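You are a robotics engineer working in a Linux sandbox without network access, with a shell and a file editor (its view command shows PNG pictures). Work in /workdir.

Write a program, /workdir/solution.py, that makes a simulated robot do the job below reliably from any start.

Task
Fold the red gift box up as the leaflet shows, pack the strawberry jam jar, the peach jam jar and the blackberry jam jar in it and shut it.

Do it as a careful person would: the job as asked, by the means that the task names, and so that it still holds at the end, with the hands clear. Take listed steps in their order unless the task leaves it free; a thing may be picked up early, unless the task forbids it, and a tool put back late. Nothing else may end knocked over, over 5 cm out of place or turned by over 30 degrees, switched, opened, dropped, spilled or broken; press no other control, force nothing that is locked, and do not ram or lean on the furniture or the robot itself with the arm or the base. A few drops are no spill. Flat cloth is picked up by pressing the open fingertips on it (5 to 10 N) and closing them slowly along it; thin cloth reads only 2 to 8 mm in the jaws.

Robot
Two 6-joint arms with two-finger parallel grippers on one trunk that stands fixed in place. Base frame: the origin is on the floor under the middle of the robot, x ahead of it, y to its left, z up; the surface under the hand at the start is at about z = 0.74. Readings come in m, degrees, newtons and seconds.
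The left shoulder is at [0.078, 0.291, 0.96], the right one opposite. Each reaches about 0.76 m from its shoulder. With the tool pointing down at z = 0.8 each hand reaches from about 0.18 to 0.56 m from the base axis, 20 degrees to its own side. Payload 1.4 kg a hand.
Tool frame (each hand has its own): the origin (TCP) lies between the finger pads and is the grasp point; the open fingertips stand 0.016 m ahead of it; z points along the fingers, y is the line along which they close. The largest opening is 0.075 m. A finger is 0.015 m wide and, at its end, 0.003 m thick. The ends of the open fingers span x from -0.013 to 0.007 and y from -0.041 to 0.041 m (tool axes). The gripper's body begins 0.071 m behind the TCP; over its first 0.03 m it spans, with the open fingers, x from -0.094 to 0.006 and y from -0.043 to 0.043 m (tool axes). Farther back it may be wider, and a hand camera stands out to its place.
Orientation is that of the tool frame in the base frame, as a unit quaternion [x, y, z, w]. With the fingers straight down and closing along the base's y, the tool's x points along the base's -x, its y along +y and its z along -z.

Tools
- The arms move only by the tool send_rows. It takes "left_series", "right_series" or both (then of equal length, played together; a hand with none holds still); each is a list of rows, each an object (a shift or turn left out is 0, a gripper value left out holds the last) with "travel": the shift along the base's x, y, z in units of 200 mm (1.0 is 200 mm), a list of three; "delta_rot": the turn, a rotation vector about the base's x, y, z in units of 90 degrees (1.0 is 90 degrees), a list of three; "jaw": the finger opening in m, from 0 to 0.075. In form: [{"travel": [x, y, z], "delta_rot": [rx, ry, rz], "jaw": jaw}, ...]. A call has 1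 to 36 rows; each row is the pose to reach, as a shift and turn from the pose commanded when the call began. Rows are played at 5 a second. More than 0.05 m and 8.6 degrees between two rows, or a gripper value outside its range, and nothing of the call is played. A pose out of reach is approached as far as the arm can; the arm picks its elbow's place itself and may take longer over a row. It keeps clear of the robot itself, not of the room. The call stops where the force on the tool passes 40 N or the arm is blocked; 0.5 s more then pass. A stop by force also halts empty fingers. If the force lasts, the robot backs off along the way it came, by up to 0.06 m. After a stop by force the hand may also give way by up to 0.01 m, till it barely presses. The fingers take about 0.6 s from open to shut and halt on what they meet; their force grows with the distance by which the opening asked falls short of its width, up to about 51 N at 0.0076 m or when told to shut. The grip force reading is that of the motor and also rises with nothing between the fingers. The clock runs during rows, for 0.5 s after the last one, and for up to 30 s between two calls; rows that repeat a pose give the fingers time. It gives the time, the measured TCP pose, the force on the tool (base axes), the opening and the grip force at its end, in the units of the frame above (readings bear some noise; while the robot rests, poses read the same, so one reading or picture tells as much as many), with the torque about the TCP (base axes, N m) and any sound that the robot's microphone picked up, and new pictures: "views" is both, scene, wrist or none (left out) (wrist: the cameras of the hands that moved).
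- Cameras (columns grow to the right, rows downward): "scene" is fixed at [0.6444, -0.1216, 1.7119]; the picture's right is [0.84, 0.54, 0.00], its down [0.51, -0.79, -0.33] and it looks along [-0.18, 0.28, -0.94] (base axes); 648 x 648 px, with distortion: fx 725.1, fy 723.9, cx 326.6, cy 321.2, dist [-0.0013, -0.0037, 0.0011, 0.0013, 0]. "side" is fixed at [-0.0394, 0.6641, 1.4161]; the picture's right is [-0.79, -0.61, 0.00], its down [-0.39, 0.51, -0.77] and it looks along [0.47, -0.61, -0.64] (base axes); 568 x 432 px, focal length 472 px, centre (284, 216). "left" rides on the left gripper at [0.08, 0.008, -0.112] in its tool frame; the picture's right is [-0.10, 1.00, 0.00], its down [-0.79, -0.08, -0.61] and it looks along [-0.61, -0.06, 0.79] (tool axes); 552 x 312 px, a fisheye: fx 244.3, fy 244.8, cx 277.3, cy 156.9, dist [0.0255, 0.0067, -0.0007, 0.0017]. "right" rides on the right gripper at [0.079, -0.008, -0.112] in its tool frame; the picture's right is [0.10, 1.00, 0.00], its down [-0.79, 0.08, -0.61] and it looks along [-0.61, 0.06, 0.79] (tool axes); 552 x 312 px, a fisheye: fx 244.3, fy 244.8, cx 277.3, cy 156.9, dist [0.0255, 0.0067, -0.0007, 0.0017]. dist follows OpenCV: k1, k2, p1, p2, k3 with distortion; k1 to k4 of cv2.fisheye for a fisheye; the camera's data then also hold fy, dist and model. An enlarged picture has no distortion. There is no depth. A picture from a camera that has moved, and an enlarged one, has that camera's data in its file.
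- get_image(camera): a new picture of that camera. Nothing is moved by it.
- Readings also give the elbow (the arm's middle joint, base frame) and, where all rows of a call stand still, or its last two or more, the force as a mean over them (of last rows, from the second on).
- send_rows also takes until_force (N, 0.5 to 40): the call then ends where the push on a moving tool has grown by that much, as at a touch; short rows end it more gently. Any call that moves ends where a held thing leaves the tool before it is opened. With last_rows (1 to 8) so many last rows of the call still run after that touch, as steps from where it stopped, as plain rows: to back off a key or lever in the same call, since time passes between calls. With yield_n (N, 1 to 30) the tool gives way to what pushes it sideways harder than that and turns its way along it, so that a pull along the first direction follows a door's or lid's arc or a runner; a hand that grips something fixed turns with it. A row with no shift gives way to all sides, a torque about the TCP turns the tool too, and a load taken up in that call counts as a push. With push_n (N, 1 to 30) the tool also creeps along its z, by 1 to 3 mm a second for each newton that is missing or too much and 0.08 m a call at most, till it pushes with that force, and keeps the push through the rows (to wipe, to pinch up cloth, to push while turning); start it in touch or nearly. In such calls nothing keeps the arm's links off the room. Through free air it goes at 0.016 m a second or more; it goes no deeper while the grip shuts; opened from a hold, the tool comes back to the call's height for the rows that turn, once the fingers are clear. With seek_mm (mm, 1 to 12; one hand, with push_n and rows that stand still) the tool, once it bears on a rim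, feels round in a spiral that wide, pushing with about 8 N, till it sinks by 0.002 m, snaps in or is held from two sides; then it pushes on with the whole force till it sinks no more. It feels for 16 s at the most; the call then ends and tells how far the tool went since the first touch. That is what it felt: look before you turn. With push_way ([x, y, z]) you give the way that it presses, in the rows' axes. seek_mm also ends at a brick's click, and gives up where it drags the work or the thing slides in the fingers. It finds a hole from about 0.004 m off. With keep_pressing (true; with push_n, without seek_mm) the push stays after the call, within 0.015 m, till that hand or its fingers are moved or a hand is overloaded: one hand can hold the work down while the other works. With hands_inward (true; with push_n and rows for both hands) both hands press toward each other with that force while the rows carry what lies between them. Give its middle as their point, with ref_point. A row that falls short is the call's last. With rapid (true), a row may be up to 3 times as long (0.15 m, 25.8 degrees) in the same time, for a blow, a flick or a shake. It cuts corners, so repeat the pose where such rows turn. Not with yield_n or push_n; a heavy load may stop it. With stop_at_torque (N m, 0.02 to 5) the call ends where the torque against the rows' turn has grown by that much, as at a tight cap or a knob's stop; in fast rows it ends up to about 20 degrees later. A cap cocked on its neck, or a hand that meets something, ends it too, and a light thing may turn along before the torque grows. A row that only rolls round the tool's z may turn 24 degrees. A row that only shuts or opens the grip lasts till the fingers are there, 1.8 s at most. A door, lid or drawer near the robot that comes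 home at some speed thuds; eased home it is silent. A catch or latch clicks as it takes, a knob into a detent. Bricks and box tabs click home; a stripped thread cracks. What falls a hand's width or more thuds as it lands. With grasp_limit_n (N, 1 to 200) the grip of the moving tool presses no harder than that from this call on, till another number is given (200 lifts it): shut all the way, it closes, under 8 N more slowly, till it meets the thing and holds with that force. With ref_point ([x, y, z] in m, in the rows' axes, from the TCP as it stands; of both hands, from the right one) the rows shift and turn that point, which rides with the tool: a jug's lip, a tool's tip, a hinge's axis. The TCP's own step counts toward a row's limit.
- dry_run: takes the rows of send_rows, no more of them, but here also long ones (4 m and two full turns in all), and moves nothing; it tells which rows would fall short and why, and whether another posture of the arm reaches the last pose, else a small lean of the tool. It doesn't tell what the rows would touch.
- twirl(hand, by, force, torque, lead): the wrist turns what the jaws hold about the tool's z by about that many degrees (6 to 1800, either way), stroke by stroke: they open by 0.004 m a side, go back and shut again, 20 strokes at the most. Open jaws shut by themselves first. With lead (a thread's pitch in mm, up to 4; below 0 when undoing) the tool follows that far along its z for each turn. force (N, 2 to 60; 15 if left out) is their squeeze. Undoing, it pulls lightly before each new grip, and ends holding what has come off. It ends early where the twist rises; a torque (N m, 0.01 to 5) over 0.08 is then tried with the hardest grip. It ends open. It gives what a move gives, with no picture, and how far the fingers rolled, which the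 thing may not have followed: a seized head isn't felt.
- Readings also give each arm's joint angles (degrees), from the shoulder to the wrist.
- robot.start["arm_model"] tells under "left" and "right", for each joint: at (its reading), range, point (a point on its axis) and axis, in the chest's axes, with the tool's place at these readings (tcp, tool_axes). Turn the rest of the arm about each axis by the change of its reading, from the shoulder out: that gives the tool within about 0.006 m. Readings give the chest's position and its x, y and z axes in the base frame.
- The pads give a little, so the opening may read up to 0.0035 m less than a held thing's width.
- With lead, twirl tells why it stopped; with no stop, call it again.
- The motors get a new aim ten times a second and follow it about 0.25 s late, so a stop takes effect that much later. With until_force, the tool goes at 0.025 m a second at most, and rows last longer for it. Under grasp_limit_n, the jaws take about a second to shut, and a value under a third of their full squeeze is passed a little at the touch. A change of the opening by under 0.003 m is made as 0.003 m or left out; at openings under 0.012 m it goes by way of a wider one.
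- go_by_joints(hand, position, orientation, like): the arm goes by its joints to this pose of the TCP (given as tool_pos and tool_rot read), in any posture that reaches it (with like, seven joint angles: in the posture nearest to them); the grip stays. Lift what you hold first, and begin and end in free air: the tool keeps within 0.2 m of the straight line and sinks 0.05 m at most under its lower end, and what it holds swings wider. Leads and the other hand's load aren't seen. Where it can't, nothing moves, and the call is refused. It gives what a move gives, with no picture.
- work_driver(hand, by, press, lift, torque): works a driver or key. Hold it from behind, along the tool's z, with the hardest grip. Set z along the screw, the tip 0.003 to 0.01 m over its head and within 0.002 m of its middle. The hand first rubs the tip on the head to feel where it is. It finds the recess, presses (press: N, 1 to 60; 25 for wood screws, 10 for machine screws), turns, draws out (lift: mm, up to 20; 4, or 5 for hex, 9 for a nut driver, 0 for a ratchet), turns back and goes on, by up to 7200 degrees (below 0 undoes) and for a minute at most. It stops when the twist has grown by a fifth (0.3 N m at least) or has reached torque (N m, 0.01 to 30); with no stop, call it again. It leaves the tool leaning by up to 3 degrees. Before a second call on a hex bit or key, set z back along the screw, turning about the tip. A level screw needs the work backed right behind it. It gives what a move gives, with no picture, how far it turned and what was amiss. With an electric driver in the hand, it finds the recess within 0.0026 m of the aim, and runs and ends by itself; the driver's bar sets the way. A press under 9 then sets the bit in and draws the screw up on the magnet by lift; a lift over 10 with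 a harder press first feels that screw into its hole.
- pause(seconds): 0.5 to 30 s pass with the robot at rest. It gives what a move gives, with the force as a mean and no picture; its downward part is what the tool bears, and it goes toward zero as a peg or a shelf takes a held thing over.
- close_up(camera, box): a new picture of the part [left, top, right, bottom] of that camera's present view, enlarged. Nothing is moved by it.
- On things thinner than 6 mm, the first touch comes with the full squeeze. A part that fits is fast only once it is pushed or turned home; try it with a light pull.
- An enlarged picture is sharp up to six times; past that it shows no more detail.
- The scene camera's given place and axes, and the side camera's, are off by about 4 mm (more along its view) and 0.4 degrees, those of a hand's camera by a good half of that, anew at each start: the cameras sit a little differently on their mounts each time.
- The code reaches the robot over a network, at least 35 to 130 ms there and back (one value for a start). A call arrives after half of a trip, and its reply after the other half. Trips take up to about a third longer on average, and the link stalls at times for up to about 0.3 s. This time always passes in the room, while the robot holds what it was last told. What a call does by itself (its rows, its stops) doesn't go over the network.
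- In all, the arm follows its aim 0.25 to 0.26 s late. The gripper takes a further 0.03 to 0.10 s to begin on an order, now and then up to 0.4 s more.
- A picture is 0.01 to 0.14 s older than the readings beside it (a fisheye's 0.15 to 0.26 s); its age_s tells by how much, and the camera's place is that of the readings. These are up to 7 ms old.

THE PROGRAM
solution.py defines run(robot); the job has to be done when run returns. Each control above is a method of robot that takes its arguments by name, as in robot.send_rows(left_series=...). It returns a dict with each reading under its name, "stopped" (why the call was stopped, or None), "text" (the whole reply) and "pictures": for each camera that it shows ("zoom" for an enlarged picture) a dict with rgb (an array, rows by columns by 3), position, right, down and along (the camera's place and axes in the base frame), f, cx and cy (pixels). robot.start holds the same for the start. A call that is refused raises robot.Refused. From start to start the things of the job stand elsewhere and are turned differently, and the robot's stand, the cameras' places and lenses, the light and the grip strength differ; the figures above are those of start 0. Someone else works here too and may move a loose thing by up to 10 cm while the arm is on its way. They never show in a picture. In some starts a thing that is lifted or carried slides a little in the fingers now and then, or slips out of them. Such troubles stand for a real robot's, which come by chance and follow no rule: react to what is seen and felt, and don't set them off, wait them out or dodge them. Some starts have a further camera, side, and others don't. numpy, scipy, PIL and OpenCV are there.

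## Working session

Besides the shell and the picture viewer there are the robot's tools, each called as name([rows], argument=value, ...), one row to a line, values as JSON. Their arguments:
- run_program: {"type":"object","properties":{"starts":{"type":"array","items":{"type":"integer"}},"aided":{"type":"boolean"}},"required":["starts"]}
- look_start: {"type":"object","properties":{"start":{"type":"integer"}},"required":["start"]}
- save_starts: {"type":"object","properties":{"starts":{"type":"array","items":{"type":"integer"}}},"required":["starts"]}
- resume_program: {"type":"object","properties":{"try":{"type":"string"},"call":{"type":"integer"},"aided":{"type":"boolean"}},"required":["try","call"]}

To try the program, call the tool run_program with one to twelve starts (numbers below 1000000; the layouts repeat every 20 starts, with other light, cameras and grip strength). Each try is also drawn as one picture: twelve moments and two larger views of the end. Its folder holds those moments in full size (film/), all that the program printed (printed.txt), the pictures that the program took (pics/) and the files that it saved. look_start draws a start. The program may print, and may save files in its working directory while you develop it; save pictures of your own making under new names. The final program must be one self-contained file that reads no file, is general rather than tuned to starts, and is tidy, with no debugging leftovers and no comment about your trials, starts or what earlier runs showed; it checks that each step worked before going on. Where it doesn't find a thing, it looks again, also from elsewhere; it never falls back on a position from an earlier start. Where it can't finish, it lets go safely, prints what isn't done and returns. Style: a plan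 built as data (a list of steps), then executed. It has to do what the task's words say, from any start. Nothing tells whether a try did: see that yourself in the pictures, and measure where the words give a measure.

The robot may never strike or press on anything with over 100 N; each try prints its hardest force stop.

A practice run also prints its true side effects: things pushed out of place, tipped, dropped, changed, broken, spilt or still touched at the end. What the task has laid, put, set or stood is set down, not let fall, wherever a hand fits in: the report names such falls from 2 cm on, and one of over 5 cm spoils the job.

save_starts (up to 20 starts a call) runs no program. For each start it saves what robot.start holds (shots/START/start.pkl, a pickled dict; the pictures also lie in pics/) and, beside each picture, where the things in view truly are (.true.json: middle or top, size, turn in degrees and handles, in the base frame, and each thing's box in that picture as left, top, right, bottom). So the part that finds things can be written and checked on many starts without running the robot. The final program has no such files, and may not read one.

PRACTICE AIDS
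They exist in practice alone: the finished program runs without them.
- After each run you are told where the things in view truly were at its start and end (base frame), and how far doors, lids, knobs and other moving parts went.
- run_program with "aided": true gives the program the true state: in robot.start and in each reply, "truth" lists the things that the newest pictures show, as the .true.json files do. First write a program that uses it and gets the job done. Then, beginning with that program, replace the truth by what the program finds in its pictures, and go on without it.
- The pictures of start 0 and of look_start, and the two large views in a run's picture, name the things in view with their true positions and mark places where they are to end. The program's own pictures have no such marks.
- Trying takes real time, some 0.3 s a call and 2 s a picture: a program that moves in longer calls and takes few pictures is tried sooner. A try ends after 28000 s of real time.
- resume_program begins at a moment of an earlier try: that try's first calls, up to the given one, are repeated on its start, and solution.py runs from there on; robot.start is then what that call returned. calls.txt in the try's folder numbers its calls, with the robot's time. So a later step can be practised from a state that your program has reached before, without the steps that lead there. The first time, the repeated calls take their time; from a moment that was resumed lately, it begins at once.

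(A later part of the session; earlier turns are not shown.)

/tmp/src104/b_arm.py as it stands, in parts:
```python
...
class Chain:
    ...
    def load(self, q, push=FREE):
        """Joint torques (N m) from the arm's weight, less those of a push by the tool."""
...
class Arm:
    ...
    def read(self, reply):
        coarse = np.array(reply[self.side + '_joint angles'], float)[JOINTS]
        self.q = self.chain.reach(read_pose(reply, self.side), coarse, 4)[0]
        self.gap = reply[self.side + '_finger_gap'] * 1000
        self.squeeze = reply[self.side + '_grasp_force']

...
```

```bash
cd /workdir; cp /tmp/solution104.py solution.py; for s in 300 301 302 303 304 305; do echo == $s; grep -E "##|LYING|MOVE|RESULT|TROUBLE|rooms" runs/105_start$s/log.txt; ls runs/105_start$s/*.pkl; done
```

```text
== 300
## 0 find the blank and the jars False
## 0 calibrate the right arm [414. 129. -24.]
## lay blackberry
rooms 8.532217580107817 3.736650972175976
MOVE [ 0.62  0.   -0.79] [0.79 0.   0.62] to [-0.34  0.94  0.  ]
LYING blackberry [ 507. -234.  757.] 110.0 (0, 98.0)
MOVE [ 0.98  0.   -0.17] [-0.17  0.   -0.98] to [-0.5   0.87  0.  ]
## stand up
LYING blackberry [ 508. -233.  758.] 120.0 (0, 108.0)
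MOVE [ 0.62  0.   -0.79] [0.79 0.   0.62] to [0. 0. 1.]
TROUBLE the blackberry jam jar is not in sight
## lay peach
rooms 10 4.672751728652088
MOVE [ 0.62  0.   -0.79] [0.79 0.   0.62] to [-0.94 -0.34  0.  ]
## stand up
LYING peach [ 418. -149.  765.] -160.0 (90, 110.0)
MOVE [ 0.62  0.   -0.79] [0.79 0.   0.62] to [0. 0. 1.]
RESULT peach 0 [-2.  3. -0.]
runs/105_start300/lying1.pkl
runs/105_start300/lying2.pkl
runs/105_start300/lying3.pkl
== 301
## 0 find the blank and the jars False
## 0 calibrate the right arm [363. 309. -71.]
## lay blackberry
rooms 6.091614888056597 8.950803991848261
MOVE [ 0.79  0.   -0.62] [-0.62  0.   -0.79] to [ 0.64 -0.77  0.  ]
LYING blackberry [420. -56. 765.] -50.0 (90, -140.0)
MOVE [ 0.98  0.   -0.17] [-0.17  0.   -0.98] to [0. 1. 0.]
## stand up
LYING blackberry [422. -58. 765.] 90.0 (90, 1.0)
MOVE [ 1.  0. -0.] [-0.  0. -1.] to [-0.5   0.87  0.  ]
## stand up
LYING blackberry [422. -72. 765.] 120.0 (90, 30.0)
MOVE [ 1.  0. -0.] [0. 0. 1.] to [-0.5   0.87  0.  ]
TROUBLE the blackberry jam jar is not in sight
## lay peach
rooms 10 10
MOVE [ 0.62  0.   -0.79] [0.79 0.   0.62] to [-0. -1.  0.]
LYING peach [ 356. -193.  757.] -90.0 (180, -109.0)
MOVE [0.98 0.   0.17] [-0.17  0.    0.98] to [-0. -1.  0.]
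## stand up
LYING peach [ 360. -190.  757.] -90.0 (180, -109.0)
MOVE [ 0.62  0.   -0.79] [0.79 0.   0.62] to [0. 0. 1.]
TROUBLE the peach jam jar is not in sight
runs/105_start301/lying1.pkl
runs/105_start301/lying2.pkl
runs/105_start301/lying3.pkl
runs/105_start301/lying4.pkl
runs/105_start301/lying5.pkl
== 302
## 0 find the blank and the jars False
## 0 calibrate the right arm [447. 165. -67.]
## lay blackberry
rooms 6.244771754373687 6.632376257648064
MOVE [ 0.79  0.   -0.62] [-0.62  0.   -0.79] to [-0.5   0.87  0.  ]
LYING blackberry [ 581. -182.  764.] 120.0 (90, 30.0)
MOVE [ 0.98  0.   -0.17] [-0.17  0.   -0.98] to [-0. -1.  0.]
## stand up
LYING blackberry [ 580. -179.  765.] -90.0 (90, -180.0)
TROUBLE the blackberry jam jar lies where it cannot be taken
## lay strawberry
rooms 10 4.73625909446514
MOVE [ 0.62  0.   -0.79] [0.79 0.   0.62] to [-0.34 -0.94  0.  ]
## stand up
LYING strawberry [ 435. -187.  765.] -110.0 (90, 160.0)
MOVE [ 0.62  0.   -0.79] [0.79 0.   0.62] to [0. 0. 1.]
RESULT strawberry 0 [ 2. -1. -0.]
runs/105_start302/lying1.pkl
runs/105_start302/lying2.pkl
runs/105_start302/lying3.pkl
== 303
## 0 find the blank and the jars False
## 0 calibrate the right arm [406. 243. -96.]
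## lay peach
rooms 10 4.692238423616043
MOVE [ 0.62  0.   -0.79] [0.79 0.   0.62] to [-0.87 -0.5   0.  ]
LYING peach [ 400. -218.  764.] -150.0 (90, 120.0)
MOVE [0.98 0.   0.17] [-0.17  0.    0.98] to [-0. -1.  0.]
## stand up
LYING peach [ 397. -217.  764.] -90.0 (90, -180.0)
MOVE [ 0.62  0.   -0.79] [0.79 0.   0.62] to [0. 0. 1.]
RESULT peach 0 [-4.  1. -0.]
## lay strawberry
rooms 10 3.9041773430004616
MOVE [ 0.62  0.   -0.79] [0.79 0.   0.62] to [-0.34  0.94  0.  ]
LYING strawberry [ 325. -298.  760.] 110.0 (90, 19.0)
MOVE [ 0.98  0.   -0.17] [-0.17  0.   -0.98] to [ 0.5  -0.87  0.  ]
## stand up
LYING strawberry [ 322. -297.  760.] -60.0 (90, -150.0)
MOVE [ 0.79  0.   -0.62] [-0.62  0.   -0.79] to [0. 0. 1.]
RESULT strawberry 0 [-1. -2. -0.]
runs/105_start303/lying1.pkl
runs/105_start303/lying2.pkl
runs/105_start303/lying3.pkl
runs/105_start303/lying4.pkl
== 304
## 0 find the blank and the jars False
## 0 calibrate the right arm [ 377.  304. -105.]
## lay blackberry
rooms 5.956479431873049 0.9030881065452263
MOVE [ 0.79  0.   -0.62] [-0.62  0.   -0.79] to [-0.34 -0.94  0.  ]
LYING blackberry [ 542. -168.  757.] -110.0 (180, -147.0)
MOVE [ 0.98  0.   -0.17] [0.17 0.   0.98] to [0. 1. 0.]
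## stand up
LYING blackberry [ 546. -164.  757.] 90.0 (180, 54.0)
TROUBLE the blackberry jam jar lies where it cannot be taken
## lay peach
rooms 9.9844970703125 4.879835358466638
MOVE [ 0.62  0.   -0.79] [0.79 0.   0.62] to [-0.17 -0.98  0.  ]
LYING peach [ 442. -209.  757.] -100.0 (180, -118.0)
MOVE [0.98 0.   0.17] [-0.17  0.    0.98] to [ 0.5  -0.87  0.  ]
## stand up
LYING peach [ 447. -212.  757.] -60.0 (180, -77.0)
MOVE [0.94 0.   0.34] [-0.34  0.    0.94] to [ 0.17 -0.98  0.  ]
## stand up
LYING peach [447. -87. 761.] -80.0 (180, -97.0)
MOVE [ 0.79  0.   -0.62] [-0.62  0.   -0.79] to [0. 0. 1.]
TROUBLE the peach jam jar is not in sight
runs/105_start304/lying1.pkl
runs/105_start304/lying2.pkl
runs/105_start304/lying3.pkl
runs/105_start304/lying4.pkl
runs/105_start304/lying5.pkl
== 305
## 0 find the blank and the jars False
## 0 calibrate the right arm [372. 137. -64.]
## lay peach
rooms 9.898523444748207 4.854820411547621
MOVE [ 0.62  0.   -0.79] [0.79 0.   0.62] to [ 0.17 -0.98  0.  ]
## stand up
LYING peach [ 374. -143.  765.] -80.0 (90, -170.0)
MOVE [ 0.62  0.   -0.79] [0.79 0.   0.62] to [0. 0. 1.]
RESULT peach 0 [-3. -0. -0.]
## lay blackberry
rooms 6.400210178922293 6.0819715806801256
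MOVE [ 0.79  0.   -0.62] [-0.62  0.   -0.79] to [-0.34  0.94  0.  ]
## stand up
LYING blackberry [ 451. -150.  765.] 110.0 (90, 20.0)
MOVE [ 0.79  0.   -0.62] [-0.62  0.   -0.79] to [0. 0. 1.]
RESULT blackberry 0 [-1. -0. -0.]
runs/105_start305/lying1.pkl
runs/105_start305/lying2.pkl
```

```bash
cd /workdir; for r in runs/10[2-4]_start*; do echo "$r: $(cat $r/printed.txt | tr '\n' '|' | cut -c1-260)"; done; grep -l "left the\|leaves the\|slipped" runs/10[0-4]_*/calls.txt | head -30; cat src/g_job.py
```

```text
runs/102_start300: Could not tuck the lid in: something is in the way of the lid.|Could not tuck the lid in: something is in the way of the lid.|Could not tuck the lid in: something is in the way of the lid.|Could not tuck the lid in: something is in the way of the lid.|Could no
runs/102_start301: Could not tuck the lid in: something is in the way of the lid.|Could not tuck the lid in: out of the right arm's reach.|Could not tuck the lid in: something is in the way of the lid.|Could not tuck the lid in: something is in the way of the lid.|Could not tuck
runs/102_start302: Could not tuck the lid in: something is in the way of the lid.|Could not tuck the lid in: something is in the way of the lid.|Could not tuck the lid in: something is in the way of the lid.|Could not tuck the lid in: something is in the way of the lid.|Could no
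runs/102_start303: The box is folded, packed and shut.|
runs/102_start304: Could not tuck the lid in: something is in the way of the lid.|Could not tuck the lid in: something is in the way of the lid.|Could not tuck the lid in: something is in the way of the lid.|Could not tuck the lid in: out of the right arm's reach.|Could not tuck
runs/102_start305: Could not tuck the lid in: something is in the way of the lid.|Could not tuck the lid in: something is in the way of the lid.|Could not tuck the lid in: something is in the way of the lid.|Could not tuck the lid in: something is in the way of the lid.|Could no
runs/102_start306: Could not tuck the lid in: something is in the way of the lid.|Could not tuck the lid in: something is in the way of the lid.|Could not tuck the lid in: something is in the way of the lid.|Could not tuck the lid in: something is in the way of the lid.|Could no
runs/102_start307: Could not tuck the lid in: something is in the way of the lid.|Could not tuck the lid in: something is in the way of the lid.|Could not tuck the lid in: something is in the way of the lid.|Could not tuck the lid in: out of the right arm's reach.|Could not tuck
runs/102_start308: Could not tuck the lid in: something is in the way of the lid.|The box is folded, packed and shut.|
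runs/102_start309: Could not take the blackberry jam jar: the right fingers shut to 0.0 mm.|Could not tuck the lid in: something is in the way of the lid.|Could not tuck the lid in: something is in the way of the lid.|Could not tuck the lid in: something is in the way of the lid
runs/102_start310: Could not tuck the lid in: something is in the way of the lid.|Could not tuck the lid in: something is in the way of the lid.|Could not tuck the lid in: something is in the way of the lid.|Could not tuck the lid in: something is in the way of the lid.|Could no
runs/102_start311: Could not tuck the lid in: something is in the way of the lid.|Could not tuck the lid in: something is in the way of the lid.|Could not tuck the lid in: out of the right arm's reach.|Could not tuck the lid in: something is in the way of the lid.|Could not tuck
runs/103_start312: The box is folded, packed and shut.|
runs/103_start313: The box is folded, packed and shut.|
runs/103_start314: The box is folded, packed and shut.|
runs/103_start315: Could not stand the strawberry jam jar in the box: the strawberry jam jar is not seen in the box.|Could not take the strawberry jam jar: the strawberry jam jar is not in sight.|Could not take the strawberry jam jar: the strawberry jam jar is not in sight.|Coul
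runs/103_start316: The box is folded, packed and shut.|
runs/103_start317: The box is folded, packed and shut.|
runs/103_start318: The box is folded, packed and shut.|
runs/103_start319: The box is folded, packed and shut.|
runs/103_start320: The box is folded, packed and shut.|
runs/103_start321: Could not fold the right lid wing: no free way for the right arm.|The box is folded, packed and shut.|
runs/103_start322: The box is folded, packed and shut.|
runs/103_start323: The box is folded, packed and shut.|
runs/104_start324: Could not tuck the lid in: something is in the way of the lid.|Could not tuck the lid in: out of the right arm's reach.|Could not tuck the lid in: out of the right arm's reach.|Could not tuck the lid in: out of the right arm's reach.|Could not tuck the lid in:
runs/104_start325: The box is folded, packed and shut.|
runs/104_start326: Could not stand the blackberry jam jar in the box: the box is not as it was left.|Could not take the blackberry jam jar: the blackberry jam jar is not in sight.|Could not take the blackberry jam jar: the blackberry jam jar is not in sight.|Could not take the b
runs/104_start327: The box is folded, packed and shut.|
runs/104_start328: The box is folded, packed and shut.|
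runs/104_start329: The box is folded, packed and shut.|
runs/104_start330: The box is folded, packed and shut.|
runs/104_start331: The box is folded, packed and shut.|
runs/104_start332: The box is folded, packed and shut.|
runs/104_start333: The box is folded, packed and shut.|
runs/104_start334: The box is folded, packed and shut.|
runs/104_start335: The box is folded, packed and shut.|
# ---------------------------------------------------------------- the job

# A hold is left by its way_out, or else by backing off; leaves gives the folds after that.
Hold = namedtuple('Hold', 'what way_out leaves', defaults=(None, {}))
Station = namedtuple('Station', 'place angles uses')    # where the box is wanted, its shape, the hands' poses there


def expect(fact, otherwise):
    if not fact:
        raise Trouble(otherwise)


def parking(hand):
    s = 1 if hand == 'left' else -1
    return Aim(pose(lean(X, 0, (-0.6, -0.8 * s)), (230, 540 * s, 980)))


def lookouts(hand):
    s = 1 if hand == 'left' else -1
    return [Aim(pose(lean(X, tilt, (-0.8, 0.6 * s)), (x, y * s, z))) for x, y, z, tilt in ((330, 300, 1010, 0), (380, 40, 985, 20))]


class Job:
    """What the robot knows, and the moves that the steps share.  Aims are given in the box frame."""

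    def __init__(self, robot):
        self.robot, self.rig, self.room = robot, Rig(robot), Room()
        self.arms = self.rig.arms
        self.scene, self.scene_fix = robot.start['pictures']['scene'], np.eye(4)
        self.gains = {camera: colour_gains(robot.start['pictures'][camera]) for camera in ('scene', *HANDS)}
        self.B, self.angles = None, dict(FLAT)
        self.seen = {}              # the folds as they last showed in a picture
        self.locked = set()         # the folds that cannot move any more
        self.home = None            # the place of the station last gone to, and where the box was put for it
        self.shunned = []           # places at which an arm turned out to have too little room
        self.holds = {}             # how each hand is holding the box
        self.jar = None             # the jar in the right hand, and the aim at which it was taken
        self.stands = {}            # where each jar's lid was before the work began
        self.packed = {}            # the middles of the lids of the jars in the box, in the box frame
        self.working = None         # the hand that last went to work
        self.done = set()           # the steps that have run to their end
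        self.so_far_so_good = None  # tells whether what the present step builds on still holds

    # ---- looking

    def arms_in(self, view, hands=HANDS):
        """The pixels that the arms may cover."""
        mask = np.zeros(view.evidence.shape, 'u1')
        for arm in map(self.arms.get, hands):
            for points, radius in zip(arm.body(arm.q, arm.gap), (25, 65)):
                for pixel, sight in zip(view.project(points), points - view.T[:3, 3]):
                    if sight @ view.T[:3, 2] > 0:
                        centre = tuple(int(c) for c in np.clip(pixel, -999, 1999))
                        cv2.circle(mask, centre, int(radius * view.picture['f'] / norm(sight)), 1, -1)
        return mask > 0

    def view(self, camera, box=None):
        """A new picture, or an enlarged part of one."""
        if box:
            return self.view_of(camera, self.robot.close_up(camera=camera, box=box)['pictures']['zoom'])
        return self.view_of(camera, self.robot.get_image(camera=camera)['pictures'][camera])

    def view_of(self, camera, picture):
        """The picture with its colours balanced; what may be an arm is not taken for the table."""
        arm = self.arms.get(camera)
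        picture = {**picture, 'rgb': np.clip(picture['rgb'] * self.gains[camera], 0, 255).round().astype('u1')}
        view = View(picture, arm.camera(arm.q, arm.row.way, arm.row.push) if arm else self.scene_fix @ camera_pose(picture))
        if arm:
            points = hand_points(round(arm.gap))
            y, z = points[:, 1:].T
            for part in (points[(z > -60) & (y < 0)], points[(z > -60) & (y > 0)], points[abs(z + 75) < 15], arm.cargo):
                view.hide(apply(arm.now, part))
        view.doubt(self.arms_in(view, set(HANDS) - {camera}))
        return view

    def close_up(self, points):
        """An enlarged scene picture of these points."""
        whole = View(self.scene, self.scene_fix @ camera_pose(self.scene))
        pixels = whole.project(points)
        half = min(np.ptp(pixels, axis=0).max() / 2 + 14, whole.size.min() / 2 - 1)
        middle = np.clip((pixels.min(0) + pixels.max(0)) / 2, half, whole.size - 1 - half)
        return self.view('scene', [int(edge) for edge in (*(middle - half), *(middle + half))])

    def views_all_round(self):
        """Pictures of the table: from the scene camera, then from that and each free hand as its arm moves about."""
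        yield self.view('scene')
        for hand in HANDS:
            for aim in (*lookouts(hand), parking(hand)) if hand not in self.holds else ():
                with suppress(Cramped):
                    self.travel(hand, aim)
                    yield self.view('scene')
                    yield self.view(hand)

    def fit_at(self, place, *more_views):
        views = [self.close_up(surface(self.angles, on_table(*place))), *more_views]
        if self.working and not self.arms[self.working].row.push.any():
            views.append(self.view(self.working))
        clamped = {hold.what for hand, hold in self.holds.items() if self.arms[hand].row.push.any()} & {'front'}
        doubts = {name: 2 if name in self.locked | clamped else 10 for name in self.angles}
        former = {name: self.seen.get(name, 0) for name, angle in self.angles.items()
                  if abs(angle - self.seen.get(name, 0)) > 12 and doubts[name] > 2}
        fit = Fit(views, place, self.angles, doubts, former)
        if apart(fit.B, on_table(*place))[0] > 12:
            fit = Fit(views, place_of(fit.B), self.angles, doubts, former)
        return fit

    def look(self):
        """See where the box is and how far its panels are folded; search for it if it is not where it was."""
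        last = None if self.B is None else place_of(self.B)
        fit, views = last is not None and self.fit_at(last), self.views_all_round()
        while not fit or fit.share < 0.58:
            view = next(views, None)
            expect(view, 'the box is not in sight')
            fit = self.fit_at(search_box(view, self.angles, last), *[view] * view.is_on_hand)
        self.B, self.angles = fit.B, fit.angles
        self.seen.update({name: angle for name, angle in fit.angles.items() if fit.doubts[name] < 7})

    def note_jar(self, name, top):
        """Remember where a jar's lid is: a jar in the box goes where the box goes."""
        inside = apply(inv(self.B), top)
        if self.locked and (abs(inside[:2]) < [82, 45]).all():
            self.packed[name] = inside
        else:
            self.room.jars[name] = top

    def forget_jar(self, name):
        """Gives where the jar was thought to be, or None."""
        return apply(self.B, self.packed.pop(name)) if name in self.packed else self.room.jars.pop(name, None)

    def look_for_jar(self, name):
        """Search the table for a jar; what a hand's camera sees from afar is less exact, and is the last resort."""
        self.forget_jar(name)
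        rough = None
        for view in self.views_all_round():
            top = find_lid(view, name, np.array([420, 0, TABLE + 4 + JAR_HEIGHT]), 550)
            if top is not None:
                corners = top + [[70, 70, 0], [-70, -70, 0], [70, -70, 0], [-70, 70, 0]]
                closer = find_lid(self.close_up(corners), name, top, 45)
                if closer is not None:
                    return self.note_jar(name, closer)
                rough = top if view.is_on_hand else rough
        expect(rough is not None, f'the {name} jam jar is not in sight')
        self.note_jar(name, rough)

    # ---- moving

    def tool(self, hand):
        return inv(self.B) @ self.arms[hand].now

    def move(self, hand, aims, **options):
        return self.rig.move(hand, [placed(self.B, aim) for aim in aims], **options)

    def travel(self, hand, aim):
        """Go through free air to an aim in the base frame."""
        arm = self.arms[hand]
        q = arm.posture(aim.T)
        if q is None:
            raise Cramped(f'out of the {hand} arm\'s reach')
        if OTHER[hand] not in self.holds and Space(self, hand).from_other_arm(q, arm.gap) < 15:
            self.park(OTHER[hand])
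        route = Space(self, hand).route(arm.row.q, arm.solve(aim.T, q), arm.gap)
        limit = {} if aim.jaw is None else {'grasp_limit_n': 200 if aim.jaw else 10}
        self.rig.swing({hand: route}, aim.jaw, **limit)

    def approach(self, hand, aim):
        """Go to an aim near the box and look; follow the box if it is no longer where it was."""
        self.let_go(hand)
        self.working = hand
        for _ in range(4):
            wanted = placed(self.B, aim)
            self.travel(hand, wanted)
            self.look()
            expect(self.so_far_so_good(), 'the box is not as it was left')
            if apart(wanted.T, self.B @ aim.T)[0] < 12:
                if apart(wanted.T, self.arms[hand].aim)[0] > 12:
                    self.travel(hand, wanted)
                return
        raise Trouble('the box does not stay put')

    def park(self, hand):
        self.let_go(hand)
        if apart(self.arms[hand].aim, parking(hand).T)[0] > 60:
            self.travel(hand, parking(hand))
        if self.working == hand:
            self.working = None

    def pinch(self, hand, force, low=1.2, high=4.2):
        """Shut the fingers, and check that they hold something of about this thickness."""
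        gap = self.rig.grip(hand, 0, force, rows=5)
        if gap > low and abs(self.arms[hand].squeeze - min(force, 51)) > 12:
            self.rig.grip(hand, gap + 6)
            gap = self.rig.grip(hand, 0, force, rows=5)
        expect(low < gap < high, f'the {hand} fingers shut to {gap:.1f} mm')

    def holding(self, hand):
        return self.holds[hand].what if hand in self.holds else None

    def release(self, hand, by=25):
        """Stop pressing, then open the fingers a little."""
        arm = self.arms[hand]
        if arm.row.push.any():
            with suppress(Trouble):
                self.rig.move(hand, [Aim(arm.now)], rest=0)
        if arm.gap > 1:
            wanted = min(arm.gap + by, OPEN)
            expect(self.rig.grip(hand, wanted) > wanted - 5, f'the {hand} fingers do not open')

    def let_go(self, hand):
        """End a hold and draw back."""
        hold = self.holds.pop(hand, None)
        if not hold:
            return
        self.angles.update(hold.leaves)
        if hold.way_out:
            self.move(hand, hold.way_out, speed=10, rest=0, grasp_limit_n=200)
        else:
            self.release(hand)
            self.rig.move(hand, [backed(Aim(self.arms[hand].aim), 55)], speed=14, rest=0)

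    def recover(self):
        """Let go of the box, with the working hand first, and see what state it is in."""
        for hand in sorted(HANDS, key=lambda hand: hand != self.working):
            arm = self.arms[hand]
            with suppress(Trouble):
                if self.jar and hand == 'right':
                    self.rig.move(hand, [Aim(shift(0, 0, max(0, TABLE + 105 - arm.now[2, 3])) @ arm.now)])
                elif hand in self.holds or Space(self, hand).clearance(arm.q, arm.gap) < 10:
                    self.holds.setdefault(hand, Hold('nothing'))
                    self.let_go(hand)
        with suppress(Trouble):
            self.look()

    # ---- where the box is put

    def ease(self, hand, aims):
        """The least room (mm, or degrees of a joint) that an arm has at these aims, box and other arm aside."""
        arm, least = self.arms[hand], np.inf
        for aim in aims:
            q, gap = arm.posture(aim.T), aim.jaw or 0
            if q is None:
                return -99
            points, wrist = apply(aim.T, hand_points(round(gap))[::2]), arm.chain.links(q)[1][3:]
            asked = q + arm.give(q, aim.push)
            least = min(least, arm.chain.margin(q), arm.chain.margin(asked) + 4, arm.chain.from_trunk(asked, gap) + 5,
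                        self.room.clearance(points).min() - 3, self.room.clearance(wrist).min() - LINK_RADIUS + 5)
        return least

    def room_for_box(self, B, angles):
        """How far the box at B is from other things, and from tipping off the table."""
        return min(self.room.clearance(surface(angles, B)[::5]).min(), B[0, 3] - self.room.edge - 35)

    def room_for_work(self, station, B, enough=-np.inf):
        """The least room that box and arms have for a station's work at B; gives up once it is less than enough."""
        least = min(8, self.room_for_box(B, station.angles) * 2 - 16)
        for hand, aim in station.uses:
            if least > enough:
                least = min(least, self.ease(hand, [placed(B, aim)]))
        return least

    def choose_place(self, station):
        """The place nearest to a station's own at which there is room for its work."""
        offsets = np.array(list(product(range(-60, 61, 10), range(-60, 76, 15), (-10, -5, 0, 5, 10))))
        costs = norm(offsets * [0.06, 0.04, 0.25], axis=1)
        for place in self.shunned:
            costs += 8 * (norm((station.place + offsets - place) * [1, 1, 2.6], axis=1) < 25)
        best, best_worth = None, -np.inf
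        for k in np.argsort(costs):
            place = station.place + offsets[k]
            worth = self.room_for_work(station, on_table(*place), best_worth + costs[k]) - costs[k]
            if worth > best_worth:
                best, best_worth = place, worth
            if 8 - costs[k] < best_worth:
                break
        return best

    def carry(self, hand, goal):
        """Slide the box to a place, by the hold that a hand has on it."""
        arm, start = self.arms[hand], place_of(self.B)
        aim = Aim(self.tool(hand) if arm.row.push.any() else inv(self.B) @ arm.aim)

        def way(lead, turn_lead):
            t = np.linspace(0, 1, 13)[:, None]
            return [on_table(*place) for place in start + (goal - start) * (1 - (1 - t) ** [1, lead, turn_lead])]

        def room(places):
            return min(15, *(min(self.room_for_box(B, self.angles), self.ease(hand, [placed(B, aim)]) + 6)
                             for B in places[1:-1]))
        places = max((way(*leads) for leads in ((1, 1), (2, 1), (4, 0.8), (1, 2), (0.7, 3))), key=room)
        try:
            self.rig.move(hand, [placed(shift(0, 0, 2.5) @ B, aim) for B in places] + [placed(places[-1], aim)], speed=15)
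        finally:
            self.B = on_table(*place_of(arm.now @ inv(aim.T)))
```

```bash
cd /workdir; cat > dev/t_lying_show.py <<'E'
import pickle,glob,sys,numpy as np,cv2
from PIL import Image
exec(open('/tmp/lib_all.py').read())
ims=[]
for f in sorted(glob.glob('runs/105_start*/lying*.pkl')):
    d=pickle.load(open(f,'rb'))
    p=d['views'][1][0]; im=cv2.resize(p['rgb'],(260,260),interpolation=cv2.INTER_AREA).copy()
    cv2.putText(im,f"{f[14:17]}-{f[-5]} {d['name'][:5]} t{d['raw'][1]} az{np.degrees(np.arctan2(d['J'][1,2],d['J'][0,2])):.0f}",(3,14),0,0.45,(255,255,255),1)
    ims.append(im)
while len(ims)%6: ims.append(ims[0]*0)
Image.fromarray(np.vstack([np.hstack(ims[i:i+6]) for i in range(0,len(ims),6)])).save('/tmp/lying.png')
E
cat src/[a-y]_*.py > /tmp/lib_all.py; python dev/t_lying_show.py
```

```text
(no output)
```

View /tmp/lying.png

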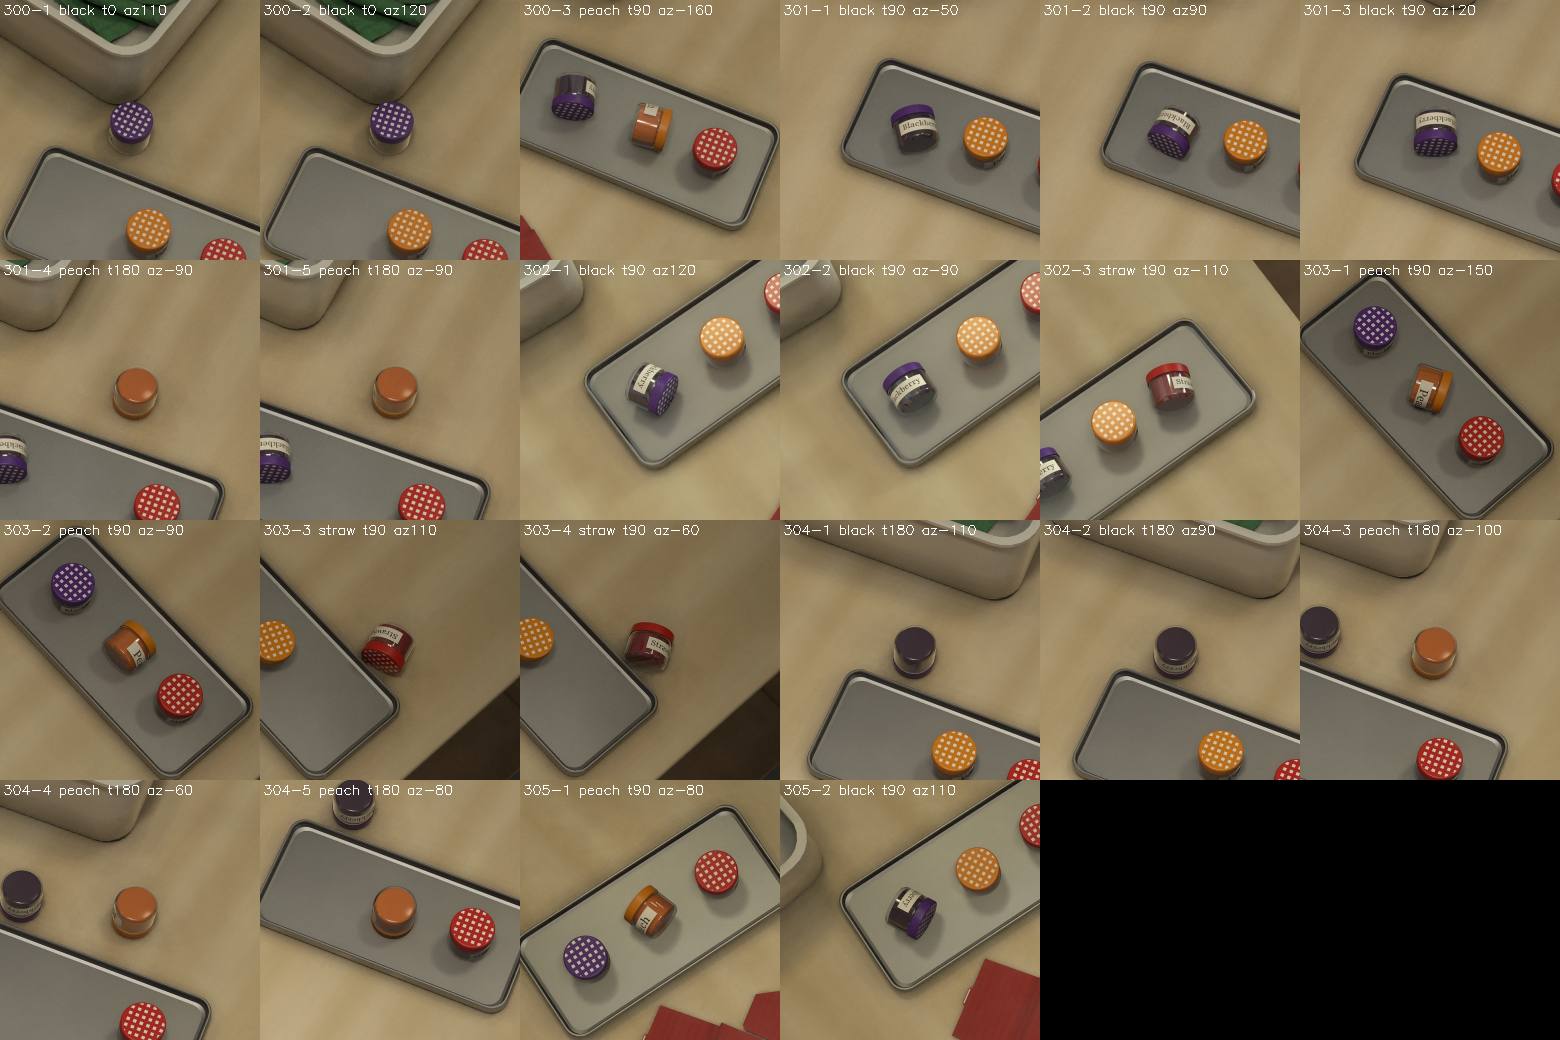

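```bash
cd /workdir; sed -n 1,50p src/k_pack.py; sed -n 115,338p src/k_pack.py; cat src/y_plan.py
```

```text
# ---------------------------------------------------------------- the jars

Taken = namedtuple('Taken', 'name tilt grasp')
SLOTS = {'strawberry': 46, 'peach': 0, 'blackberry': -46}
JAR_WEIGHT = np.array([0, 0, 1.0, 0, 0, 0])
JAR_GRIP = np.array([-6, 0, 8.0])       # the point of the tool that goes 5 mm under the middle of a jar's lid


def on_jar(top, toward, tilt, jaw, roll=0):
    return at(top - 5 * Z, rot(toward, roll) @ lean(toward, tilt, -toward), JAR_GRIP, jaw=jaw)


def into_box(x, y, tilt, jaw=None):
    """The way down to a place in the box.  The hand leans to the front, so as to pass under the tuck flap."""
    return [on_jar(np.array([x, side, CARD + JAR_HEIGHT + up]), -X, tilt, jaw, -7)
            for side, up in ((-40, 80), (-10, 70), (-8, 38), (y - 3, 18), (y, 0))]


def is_packed(job, name):
    """Whether a jar stands about in its slot, clear of where the wings and the tuck flap will go."""
    if name not in job.packed:
        return False
    x, y, _ = job.packed[name]
    return abs(x - SLOTS[name]) < 14 and abs(x) < 55.5 and -16 < y < 20


def is_taken(job, name):
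    return is_packed(job, name) or bool(job.jar) and job.jar.name == name and job.arms['right'].gap > 30


def way_to_jar(job, name, top):
    """The tilt, and the aims down to a jar, that leave the right hand most room both there and in the box."""
    def way(azimuth, tilt, roll):
        return [raised(on_jar(top, heading(azimuth), tilt, 58, roll), up) for up in (55, 8, 0)]

    def worth(azimuth, tilt, roll):
        aims = [raised(aim, 9) for aim in way(azimuth, tilt, roll)[:2]]
        from_box = box.query(np.vstack([apply(aim.T, hand_points(58)) for aim in aims]))[0].min() - 5
        room = min(job.ease('right', aims), from_box, setting[tilt], 14)
        return room - 0.1 * abs(tilt - 20) - 0.02 * abs(azimuth - 50) - 0.5 * abs(roll)
    slot, (x, y, _), box = SLOTS[name], apply(inv(job.B), top), cKDTree(surface(job.angles, job.B))
    setting = {tilt: job.ease('right', [placed(job.B, aim) for aim in into_box(slot, 0, tilt)[::4]])
               for tilt in range(15, 36 if slot == 0 else 31, 5)}
    if abs(x) < 82 and abs(y) < 45:
        tilt = 30 if x < -20 else 20
        return tilt, [placed(job.B, aim) for aim in into_box(x, np.clip(y, -6, 4), tilt, 54)]
    choice = max(product(range(-60, 151, 15), setting, (0, 10)), key=lambda choice: worth(*choice))
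    return choice[1], way(*choice)


def take_jar(job, name):
    """Go to where a jar was seen, look again from there, take it by its lid and lift it."""
    hand = 'right'
    arm, job.jar = job.arms[hand], None
    arm.cargo = arm.cargo[:0]
    job.let_go(hand)
    for _ in range(4):
        if name not in job.packed and name not in job.room.jars:
            find_jar(job, name)
        if is_packed(job, name):
            return
        top = job.forget_jar(name)
        tilt, way = way_to_jar(job, name, top)
        job.note_jar(name, top)
        job.travel(hand, way[0])
        job.forget_jar(name)
        seen = find_lid(job.view(hand), name, top, 120)
        if seen is not None:
            job.note_jar(name, seen)
            if is_packed(job, name):
                return
            if norm(seen - top) < 9:
                break
    else:
        raise Trouble(f'the {name} jam jar does not stay put')
    way = [placed(shift(0.7 * (seen - top)), aim) for aim in way]
    job.rig.move(hand, way[1:], speed=12)
    job.forget_jar(name)
    grip_jar(job, shift(seen - JAR_HEIGHT / 2 * Z))
    job.jar = Taken(name, tilt, way[-1]._replace(jaw=None))
    job.rig.move(hand, [Aim(aim.T, JAR_WEIGHT) for aim in way[-2::-1]], speed=15, rest=0)


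def drop_off(job, way):
    """Let go of a jar that stands, and go back the way that led down."""
    arm, job.jar = job.arms['right'], None
    arm.cargo = arm.cargo[:0]
    job.rig.grip('right', 47.5)
    job.rig.move('right', [raised(Aim(arm.now), 16), *way[-3::-1]], speed=14)


def free_slot(job, name):
    """Where along the box a jar is to stand, and how far from there it comes down to keep clear of its neighbours."""
    slot, others = SLOTS[name], [top[0] for top in job.packed.values()]
    low = max((x + 45 for x in others if x < slot), default=-np.inf)
    high = min((x - 45 for x in others if x > slot), default=np.inf)
    x = np.clip(slot, low, high) if low < high else (low + high) / 2
    return np.clip(x, -49, 49), 4 * (x < low + 30) - 4 * (x > high - 30)


def set_jar(job, name):
    """Stand the jar that is in the fingers in its slot, and see that it is there."""
    hand, tilt = 'right', job.jar.tilt
    x, spare = free_slot(job, name)
    way = into_box(x, 0, tilt)
    job.park('left')
    job.approach(hand, way[0])
    aside = [Aim(aim.T, JAR_WEIGHT) for aim in into_box(x + spare, 0, tilt)]
    job.move(hand, aside[:3], speed=12)
    expect(job.arms[hand].gap > 30, f'the {name} jam jar slipped out of the fingers')
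    job.move(hand, [aside[3], placed(shift(0, 0, 6), aside[4]), raised(way[4], 1)], speed=6)
    drop_off(job, [placed(job.B, aim) for aim in way])
    job.look()
    view = job.view(hand)
    for other in {name, *job.packed}:
        top = find_lid(view, other, apply(job.B, (0, 0, CARD + JAR_HEIGHT)), 75)
        if top is not None:
            job.note_jar(other, top)
    expect(name in job.packed, f'the {name} jam jar is not seen in the box')


def put_back(job):
    """Stand a jar that is still in the fingers where it was taken from."""
    if job.jar and job.arms['right'].gap > 30:
        way = [raised(job.jar.grasp, up) for up in (60, 8, -3)]
        job.travel('right', way[0])
        job.rig.move('right', way[1:], speed=8)
        drop_off(job, way)


# ---------------------------------------------------------------- the lid

EDGES = {-1: Pinch('tuck', -72, 30, lean(X, 58, -X)), 1: Pinch('tuck', 74, 24, lean(-X, 90, X), 198)}


def lid_shape(lid, tuck):
    return {'back': 90, 'lid': lid, 'tuck': tuck}


def hold_tuck(job, e):
    """Pinch the tuck flap from one side, and hold the lid steady and the box down by it."""
    hand = HAND_AT[e]
    if job.holding(hand) != 'tuck':
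        EDGES[e].take(job, hand)
        job.move(hand, [EDGES[e].aim(job.angles, 6)], grasp_limit_n=200)


def on_wing(e, angles, wing, gap, push=0, reach=33):
    """The front fingertip on a wing's outside, reach from its crease; the other finger is behind the lid."""
    T = frames({**angles, 'wing' + END[e]: wing})['wing' + END[e]]
    R = rot(X, slope_of('lid', angles) - 90) @ lean(-e * X, 60, e * X)
    point = fingertip(R, -Y, gap + np.interp(wing, [40, 140], [7, 0]), -6)
    return at(apply(T, (e * (79.4 + reach), 156.4, 0)), R, point, push * T[:3, 2], gap)


def before_wing(e, angles):
    start = angles.get('wing' + END[e], 0)
    return on_wing(e, angles, start - 20, 46) if start > 20 else placed(shift(0, 15, 0), on_wing(e, angles, 0, 46))


def fold_wing(job, e):
    """Sweep a wing right over, so that it springs back square, while the other hand holds the lid."""
    hand, name = HAND_AT[e], 'wing' + END[e]
    hold_tuck(job, -e)
    job.approach(hand, backed(before_wing(e, job.angles), 45))
    job.move(hand, [before_wing(e, job.angles)], rest=0)
    start, job.angles[name] = job.angles.get(name, 0), 93
    job.move(hand, [on_wing(e, job.angles, wing, np.interp(wing, [90, 120, 160], [46, 36, 17]),
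                            np.interp(wing, [0, 60, 100, 130], [0, 2, 2, 0]))
                    for wing in range(0, 161, 20) if wing > start - 20], speed=7)
    way_out = [on_wing(e, job.angles, wing, gap) for wing, gap in ((160, 20), (130, 38), (100, 48), (70, 48))]
    job.holds[hand] = Hold('wing', [*way_out, backed(way_out[-1], 50)])
    job.move(hand, [on_wing(e, job.angles, 172, 7)._replace(jaw=0)], speed=9, rest=3, grasp_limit_n=12)
    job.let_go(hand)


def lid_axes(roll):
    return rot(X, roll) @ lean(X, 35, -X)


def wedged(lid, tuck, roll, down=0, back=0, slack=0, reach=38):
    """The front fingertip on the tuck flap's outside, reach from its crease, and the back one on the lid's."""
    F, R = frames(lid_shape(lid, tuck)), lid_axes(roll)
    spot, normal = apply(F['tuck'], (0, 194.6 + reach, 0)), F['lid'][:3, 2]
    gap = min((apply(F['lid'], (0, 194.6, 0)) - spot) @ normal / (rot(X, roll) @ Y @ normal) + slack, OPEN)
    return at(spot, R, fingertip(R, -Y, gap, 6), back * Y - down * Z, gap)


def on_lid(lid, roll, gap, down=0, reach=36):
    """The back fingertip on the lid, reach from its end."""
    R = lid_axes(roll)
    spot = apply(frames(lid_shape(lid, 0))['lid'], (0, 194.6 - reach, 0))
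    return at(spot, R, fingertip(R, Y, gap, 6), -down * Z, gap)


def bend_tuck(job):
    """Turn the tuck flap square by its edge; keep hold of it."""
    hand, edge, end = 'right', EDGES[1], np.array([10, 98])
    expect(job.angles['lid'] < 40, 'the lid hangs too far forward to be taken')
    hold_tuck(job, 1)
    start = np.array([job.angles['lid'], job.angles['tuck']])
    job.angles.update(lid_shape(*end))
    free = edge.aim(job.angles, off=-5, jaw=14)
    job.holds[hand] = Hold('tuck', [free, backed(free, 45)], {'tuck': 50})
    job.move(hand, [edge.aim(lid_shape(*shape), 5) for shape in np.linspace(start, end, 12)], spin=4)
    expect(job.arms[hand].gap > 1.2, 'the tuck flap slipped out of the fingers')


def shut_lid(job):
    """Take lid and tuck flap as a wedge, swing them down until the flap is behind the front wall, and press home."""
    def over(**how):
        return wedged(job.angles['lid'], job.angles['tuck'], -12, **how)

    def stroke(*aims, back=0):
        """Gives how far to the front of its aim the card's spring leaves the hand.  A stiff lid is drawn on."""
        for drawn in (0, 5, 10, 15):
            job.move(hand, [placed(shift(0, back - drawn, 0), aim) for aim in aims], speed=4, spin=3)
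            miss, aims = apply(job.tool(hand), TIP) - apply(aims[-1].T, TIP), aims[-1:]
            if miss[1] < 12:
                break
        expect(norm(miss) < 18, 'something is in the way of the lid')
        return -miss[1] - drawn
    hand = 'left'
    bend_tuck(job)
    job.approach(hand, raised(backed(over(slack=22), 20), 25))
    job.holds[hand] = Hold('nothing')
    job.move(hand, [raised(over(slack=22), 8)], speed=10)
    job.rig.settle(hand)
    job.move(hand, [over(slack=22, down=2), over(down=5)], speed=5)
    job.let_go('right')
    job.angles.update(lid_shape(25, 70))
    pushed_off = stroke(wedged(16, 110, -10, 6.5), wedged(24, 121, -4, 7), wedged(32, 129, 3, 7, 0.5))
    stroke(wedged(44, 129, 15, 5.5, 1), wedged(55, 129, 27, 5, 1.2), wedged(62, 122, 26, 5, 1.2, reach=36),
           on_lid(70, 20, 40, 5, reach=40), back=np.interp(pushed_off, [-22, -6, -1, 10], [-11, -3, -3, 8]))
    stroke(on_lid(75, 8, 53, 6), on_lid(79, 0, 56, 7))
    stroke(on_lid(89, -8, 56, 10), on_lid(89, -18, 56, 8))
    job.move(hand, [on_lid(89, -18, 28, 8)], speed=4, rest=0)
    press_home(job)


def press_home(job):
    """Press on the lid's front edge, lift the hand, and see from the box's end whether the lid stays shut."""
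    hand = 'left'
    job.holds[hand] = Hold('nothing')
    job.move(hand, [on_lid(90, 0, 28, 8), on_lid(90, 3, 28, 14)], speed=4, rest=4)
    expect(job.arms[hand].gap < 32, 'the lid is caught between the fingers')
    job.holds[hand] = Hold('nothing', [on_lid(90, 0, 28), raised(on_lid(90, 0, 28), 90)], lid_shape(90, 89))
    job.seen.update(lid=55, tuck=50)
    stand_by(job, -1)
    job.look()


def press_lid(job):
    """Press a lid whose flap is in but that stands ajar."""
    job.approach('left', raised(on_lid(job.angles['lid'], -10, 28), 50))
    job.move('left', [on_lid(job.angles['lid'], -10, 28), on_lid(89, -5, 28, 9)], speed=6, rest=0)
    press_home(job)


def is_tucked(job):
    return job.angles['lid'] > 60 and job.angles['lid'] + job.angles['tuck'] > 158


def is_shut(job):
    return job.angles['lid'] > 84


def finish(job):
    """Take the hands away, and see that the box stands shut."""
    for hand in HANDS:
        job.let_go(hand)
    for hand in HANDS:
        job.park(hand)
    job.look()
# ---------------------------------------------------------------- the plan

def uses(hand, *aims):
    return [(hand, aim) for aim in aims]


def crease_uses(panel):
    span = SPANS[panel]
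    return uses('left', *(on_crease(panel, roll, height, span.before, span.inset, span.press * (roll > 0))
                          for roll, height in ((-3, 60), (-3, 4), (5, 4), (25, 4), (55, 6))))


def pinch_uses(pinch, shapes):
    return uses('left', pinch.over({pinch.panel: 20}), pinch.astride({pinch.panel: 20}), *map(pinch.aim, shapes))


def end_uses(e):
    """The poses of the hand that folds the ears and creases the flap at one end, and of the one that holds."""
    ears = [on_ear(e, wall, angle) for wall in ('front', 'back') for angle in (0, 50, 90, 130, 175)]
    return uses(HAND_AT[-e], CLAMPS[-e].aim({'front': 90}), CLAMPS[-e].over({'front': 80})) + uses(
        HAND_AT[e], *ears, on_ear(e, 'back', 0, 60), scoop(e, 0, 20, 32, 16, 5), backed(scoop(e, 0, 20, 32, 16, 5), 50),
        scoop(e, 70, 55, 32, 22), deep_pinch(e, 42, 50, 60), deep_pinch(e, 0, 105, 0))


def roll_uses(e):
    start = before_roll(e, 22)
    return uses(HAND_AT[e], raised(backed(start, 45), 35), start, rising(e, 88), on_side(e, rock=7), on_side(e, 14))


WALLS_UP = {'front': 85, 'back': 80, 'tuck': 20}
BUILT = {**lid_shape(0, 15), 'front': 90, **{name + end: 90 for name in ('front ear', 'back ear', 'outer', 'top', 'inner') for end in 'LR'}}

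FOR_FRONT = Station(np.array([375, 220, -5]), FLAT, crease_uses('front') + pinch_uses(
    FRONT_PINCH, [{'front': angle} for angle in (90, 120, 146)]))
FOR_BACK = Station(np.array([385, 160, -24]), {'front': 83}, crease_uses('tuck') + uses(
    'right', on_base(6), on_base(75)) + pinch_uses(TUCK_PINCH, map(back_shape, (30, 65, 100, 125, 150))))
FOR_FLAPS = Station(np.array([375, 225, -90]), WALLS_UP, crease_uses('innerL') + crease_uses('innerR') + uses(
    'left', TUCK_PINCH.aim(WALLS_UP)) + end_uses(1))
FOR_SIDES = Station(np.array([388, 202, -89]), {**WALLS_UP, 'outerR': 22, 'topR': 46, 'innerR': 17},
                    end_uses(-1) + roll_uses(-1) + roll_uses(1) + uses(
    'right', backed(on_lid_edge(1, 56, 2, 44), 80), on_lid_edge(1, 56, 2, 44), on_lid_edge(1, 74, 2),
    on_lid_edge(1, 90, 2)))
FOR_JARS = Station(np.array([385, 100, -90]), BUILT, uses('right', on_side(1), *(
    aim for x in SLOTS.values() for aim in into_box(x, 0, 20 if x > 20 else 30)[::4])))
FOR_LID = Station(np.array([420, 130, -80]), BUILT, [
    (HAND_AT[e], aim) for e in END for aim in (
        backed(before_wing(e, BUILT), 45), on_wing(e, BUILT, 90, 46), on_wing(e, BUILT, 172, 8),
        EDGES[e].over(BUILT), EDGES[e].aim(BUILT))] + uses(
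    'right', EDGES[1].aim(lid_shape(10, 98)), backed(EDGES[1].aim(lid_shape(10, 98)), 45)) + uses(
    'left', raised(wedged(10, 98, -12), 40), wedged(60, 125, 30), on_lid(89, -18, 56)))

# A step is done with the box at its station.  It is finished when its check says so (without one: when it has
# run to its end) and its folds are at least so far.
Step = namedtuple('Step', 'what action arguments folds check station', defaults=((), {}, None, None))
SIDES = {-1: 'left', 1: 'right'}


def at_station(station, *steps):
    return [step._replace(station=station) for step in steps]


def lifting(what, panel):
    return Step(f'lift the {what} off the table', lift_flap, (panel,), check=is_lifted)


def end_steps(e):
    return [*(Step(f'fold the {SIDES[e]} {wall} ear in', fold_ear, (e, wall), {f'{wall} ear{END[e]}': 76})
              for wall in ('back', 'front')),
            Step(f'crease the {SIDES[e]} side flap', crease_top, (e,), {'outer' + END[e]: 8})]


def jar_steps(name):
    return [Step(f'take the {name} jam jar', take_jar, (name,), check=is_taken),
            Step(f'stand the {name} jam jar in the box', set_jar, (name,), check=is_packed)]


# The plan, in stages.  Within a stage, a step that has come undone is done again.
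PLAN = [
    [Step('find the blank and the jars', survey),
     *(Step(f'calibrate the {hand} arm', calibrate, (hand,)) for hand in HANDS[::-1])],
    at_station(FOR_FRONT, lifting('front wall', 'front'), Step('fold the front wall up', raise_front, (), {'front': 55})),
    at_station(FOR_BACK, lifting('tuck flap', 'tuck'), Step('fold the back wall up', raise_back, (), {'back': 50})),
    at_station(FOR_FLAPS, *(lifting(f'{SIDES[e]} side flap', 'inner' + END[e]) for e in (1, -1)), *end_steps(1)),
    at_station(FOR_SIDES, *end_steps(-1)),
    at_station(FOR_SIDES, *(Step(f'roll the {SIDES[e]} side wall in and lock it', build_side, (e,), check=is_locked)
                            for e in END)) + at_station(FOR_JARS, Step('see that the side walls hold', check_sides)),
    at_station(FOR_JARS, *(step for name in SLOTS for step in jar_steps(name))),
    at_station(FOR_LID, *(Step(f'fold the {SIDES[e]} lid wing', fold_wing, (e,), {'wing' + END[e]: 84}) for e in (1, -1))),
    [Step('tuck the lid in', shut_lid, check=is_tucked, station=FOR_LID), Step('press the lid home', press_lid, check=is_shut)],
    [Step('take the hands away and check the box', finish)],
]
TRIES = 5


def is_finished(job, step):
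    ran = step.check(job, *step.arguments) if step.check else step.what in job.done
    return ran and all(job.angles.get(name, 0) >= least for name, least in step.folds.items())


def perform(job, step):
    job.done.discard(step.what)
    try:
        step.action(job, *step.arguments)
        if step.folds and job.working not in job.holds:
            job.look()
        job.done.add(step.what)
    except (Trouble, job.robot.Refused) as trouble:
        print(f'Could not {step.what}: {trouble}.')
        job.recover()
        if isinstance(trouble, Cramped) and step.station:
            job.shunned.append(place_of(job.B))
            job.home = None


def work_through(job, stage):
    """Do the first unfinished step of a stage until none is left; gives the steps that could not be done."""
    tries, job.shunned = Counter(), []
    while left := [k for k, step in enumerate(stage) if not is_finished(job, step)]:
        step = stage[left[0]]
        if not is_brought(job, step.station):
            step = Step('move the box to where the hands can work on it', bring, (step.station,))
        tries[left[0], step.what] += 1
        if tries[left[0], step.what] > TRIES:
            break
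        job.so_far_so_good = lambda: (all(is_finished(job, earlier) for earlier in stage[:left[0]])
                                      and is_brought(job, step.station))
        perform(job, step)
    return [stage[k] for k in left]


def give_up(job, steps):
    with suppress(Trouble):
        put_back(job)
    job.recover()
    for hand in HANDS:
        with suppress(Trouble):
            job.park(hand)
    print('Not done:', '; '.join(dict.fromkeys(step.what for step in steps)) + '.')


def run(robot):
    job = Job(robot)
    for number, stage in enumerate(PLAN):
        if left := work_through(job, stage):
            return give_up(job, left + [step for later in PLAN[number + 1:] for step in later])
    print('The box is folded, packed and shut.')
```

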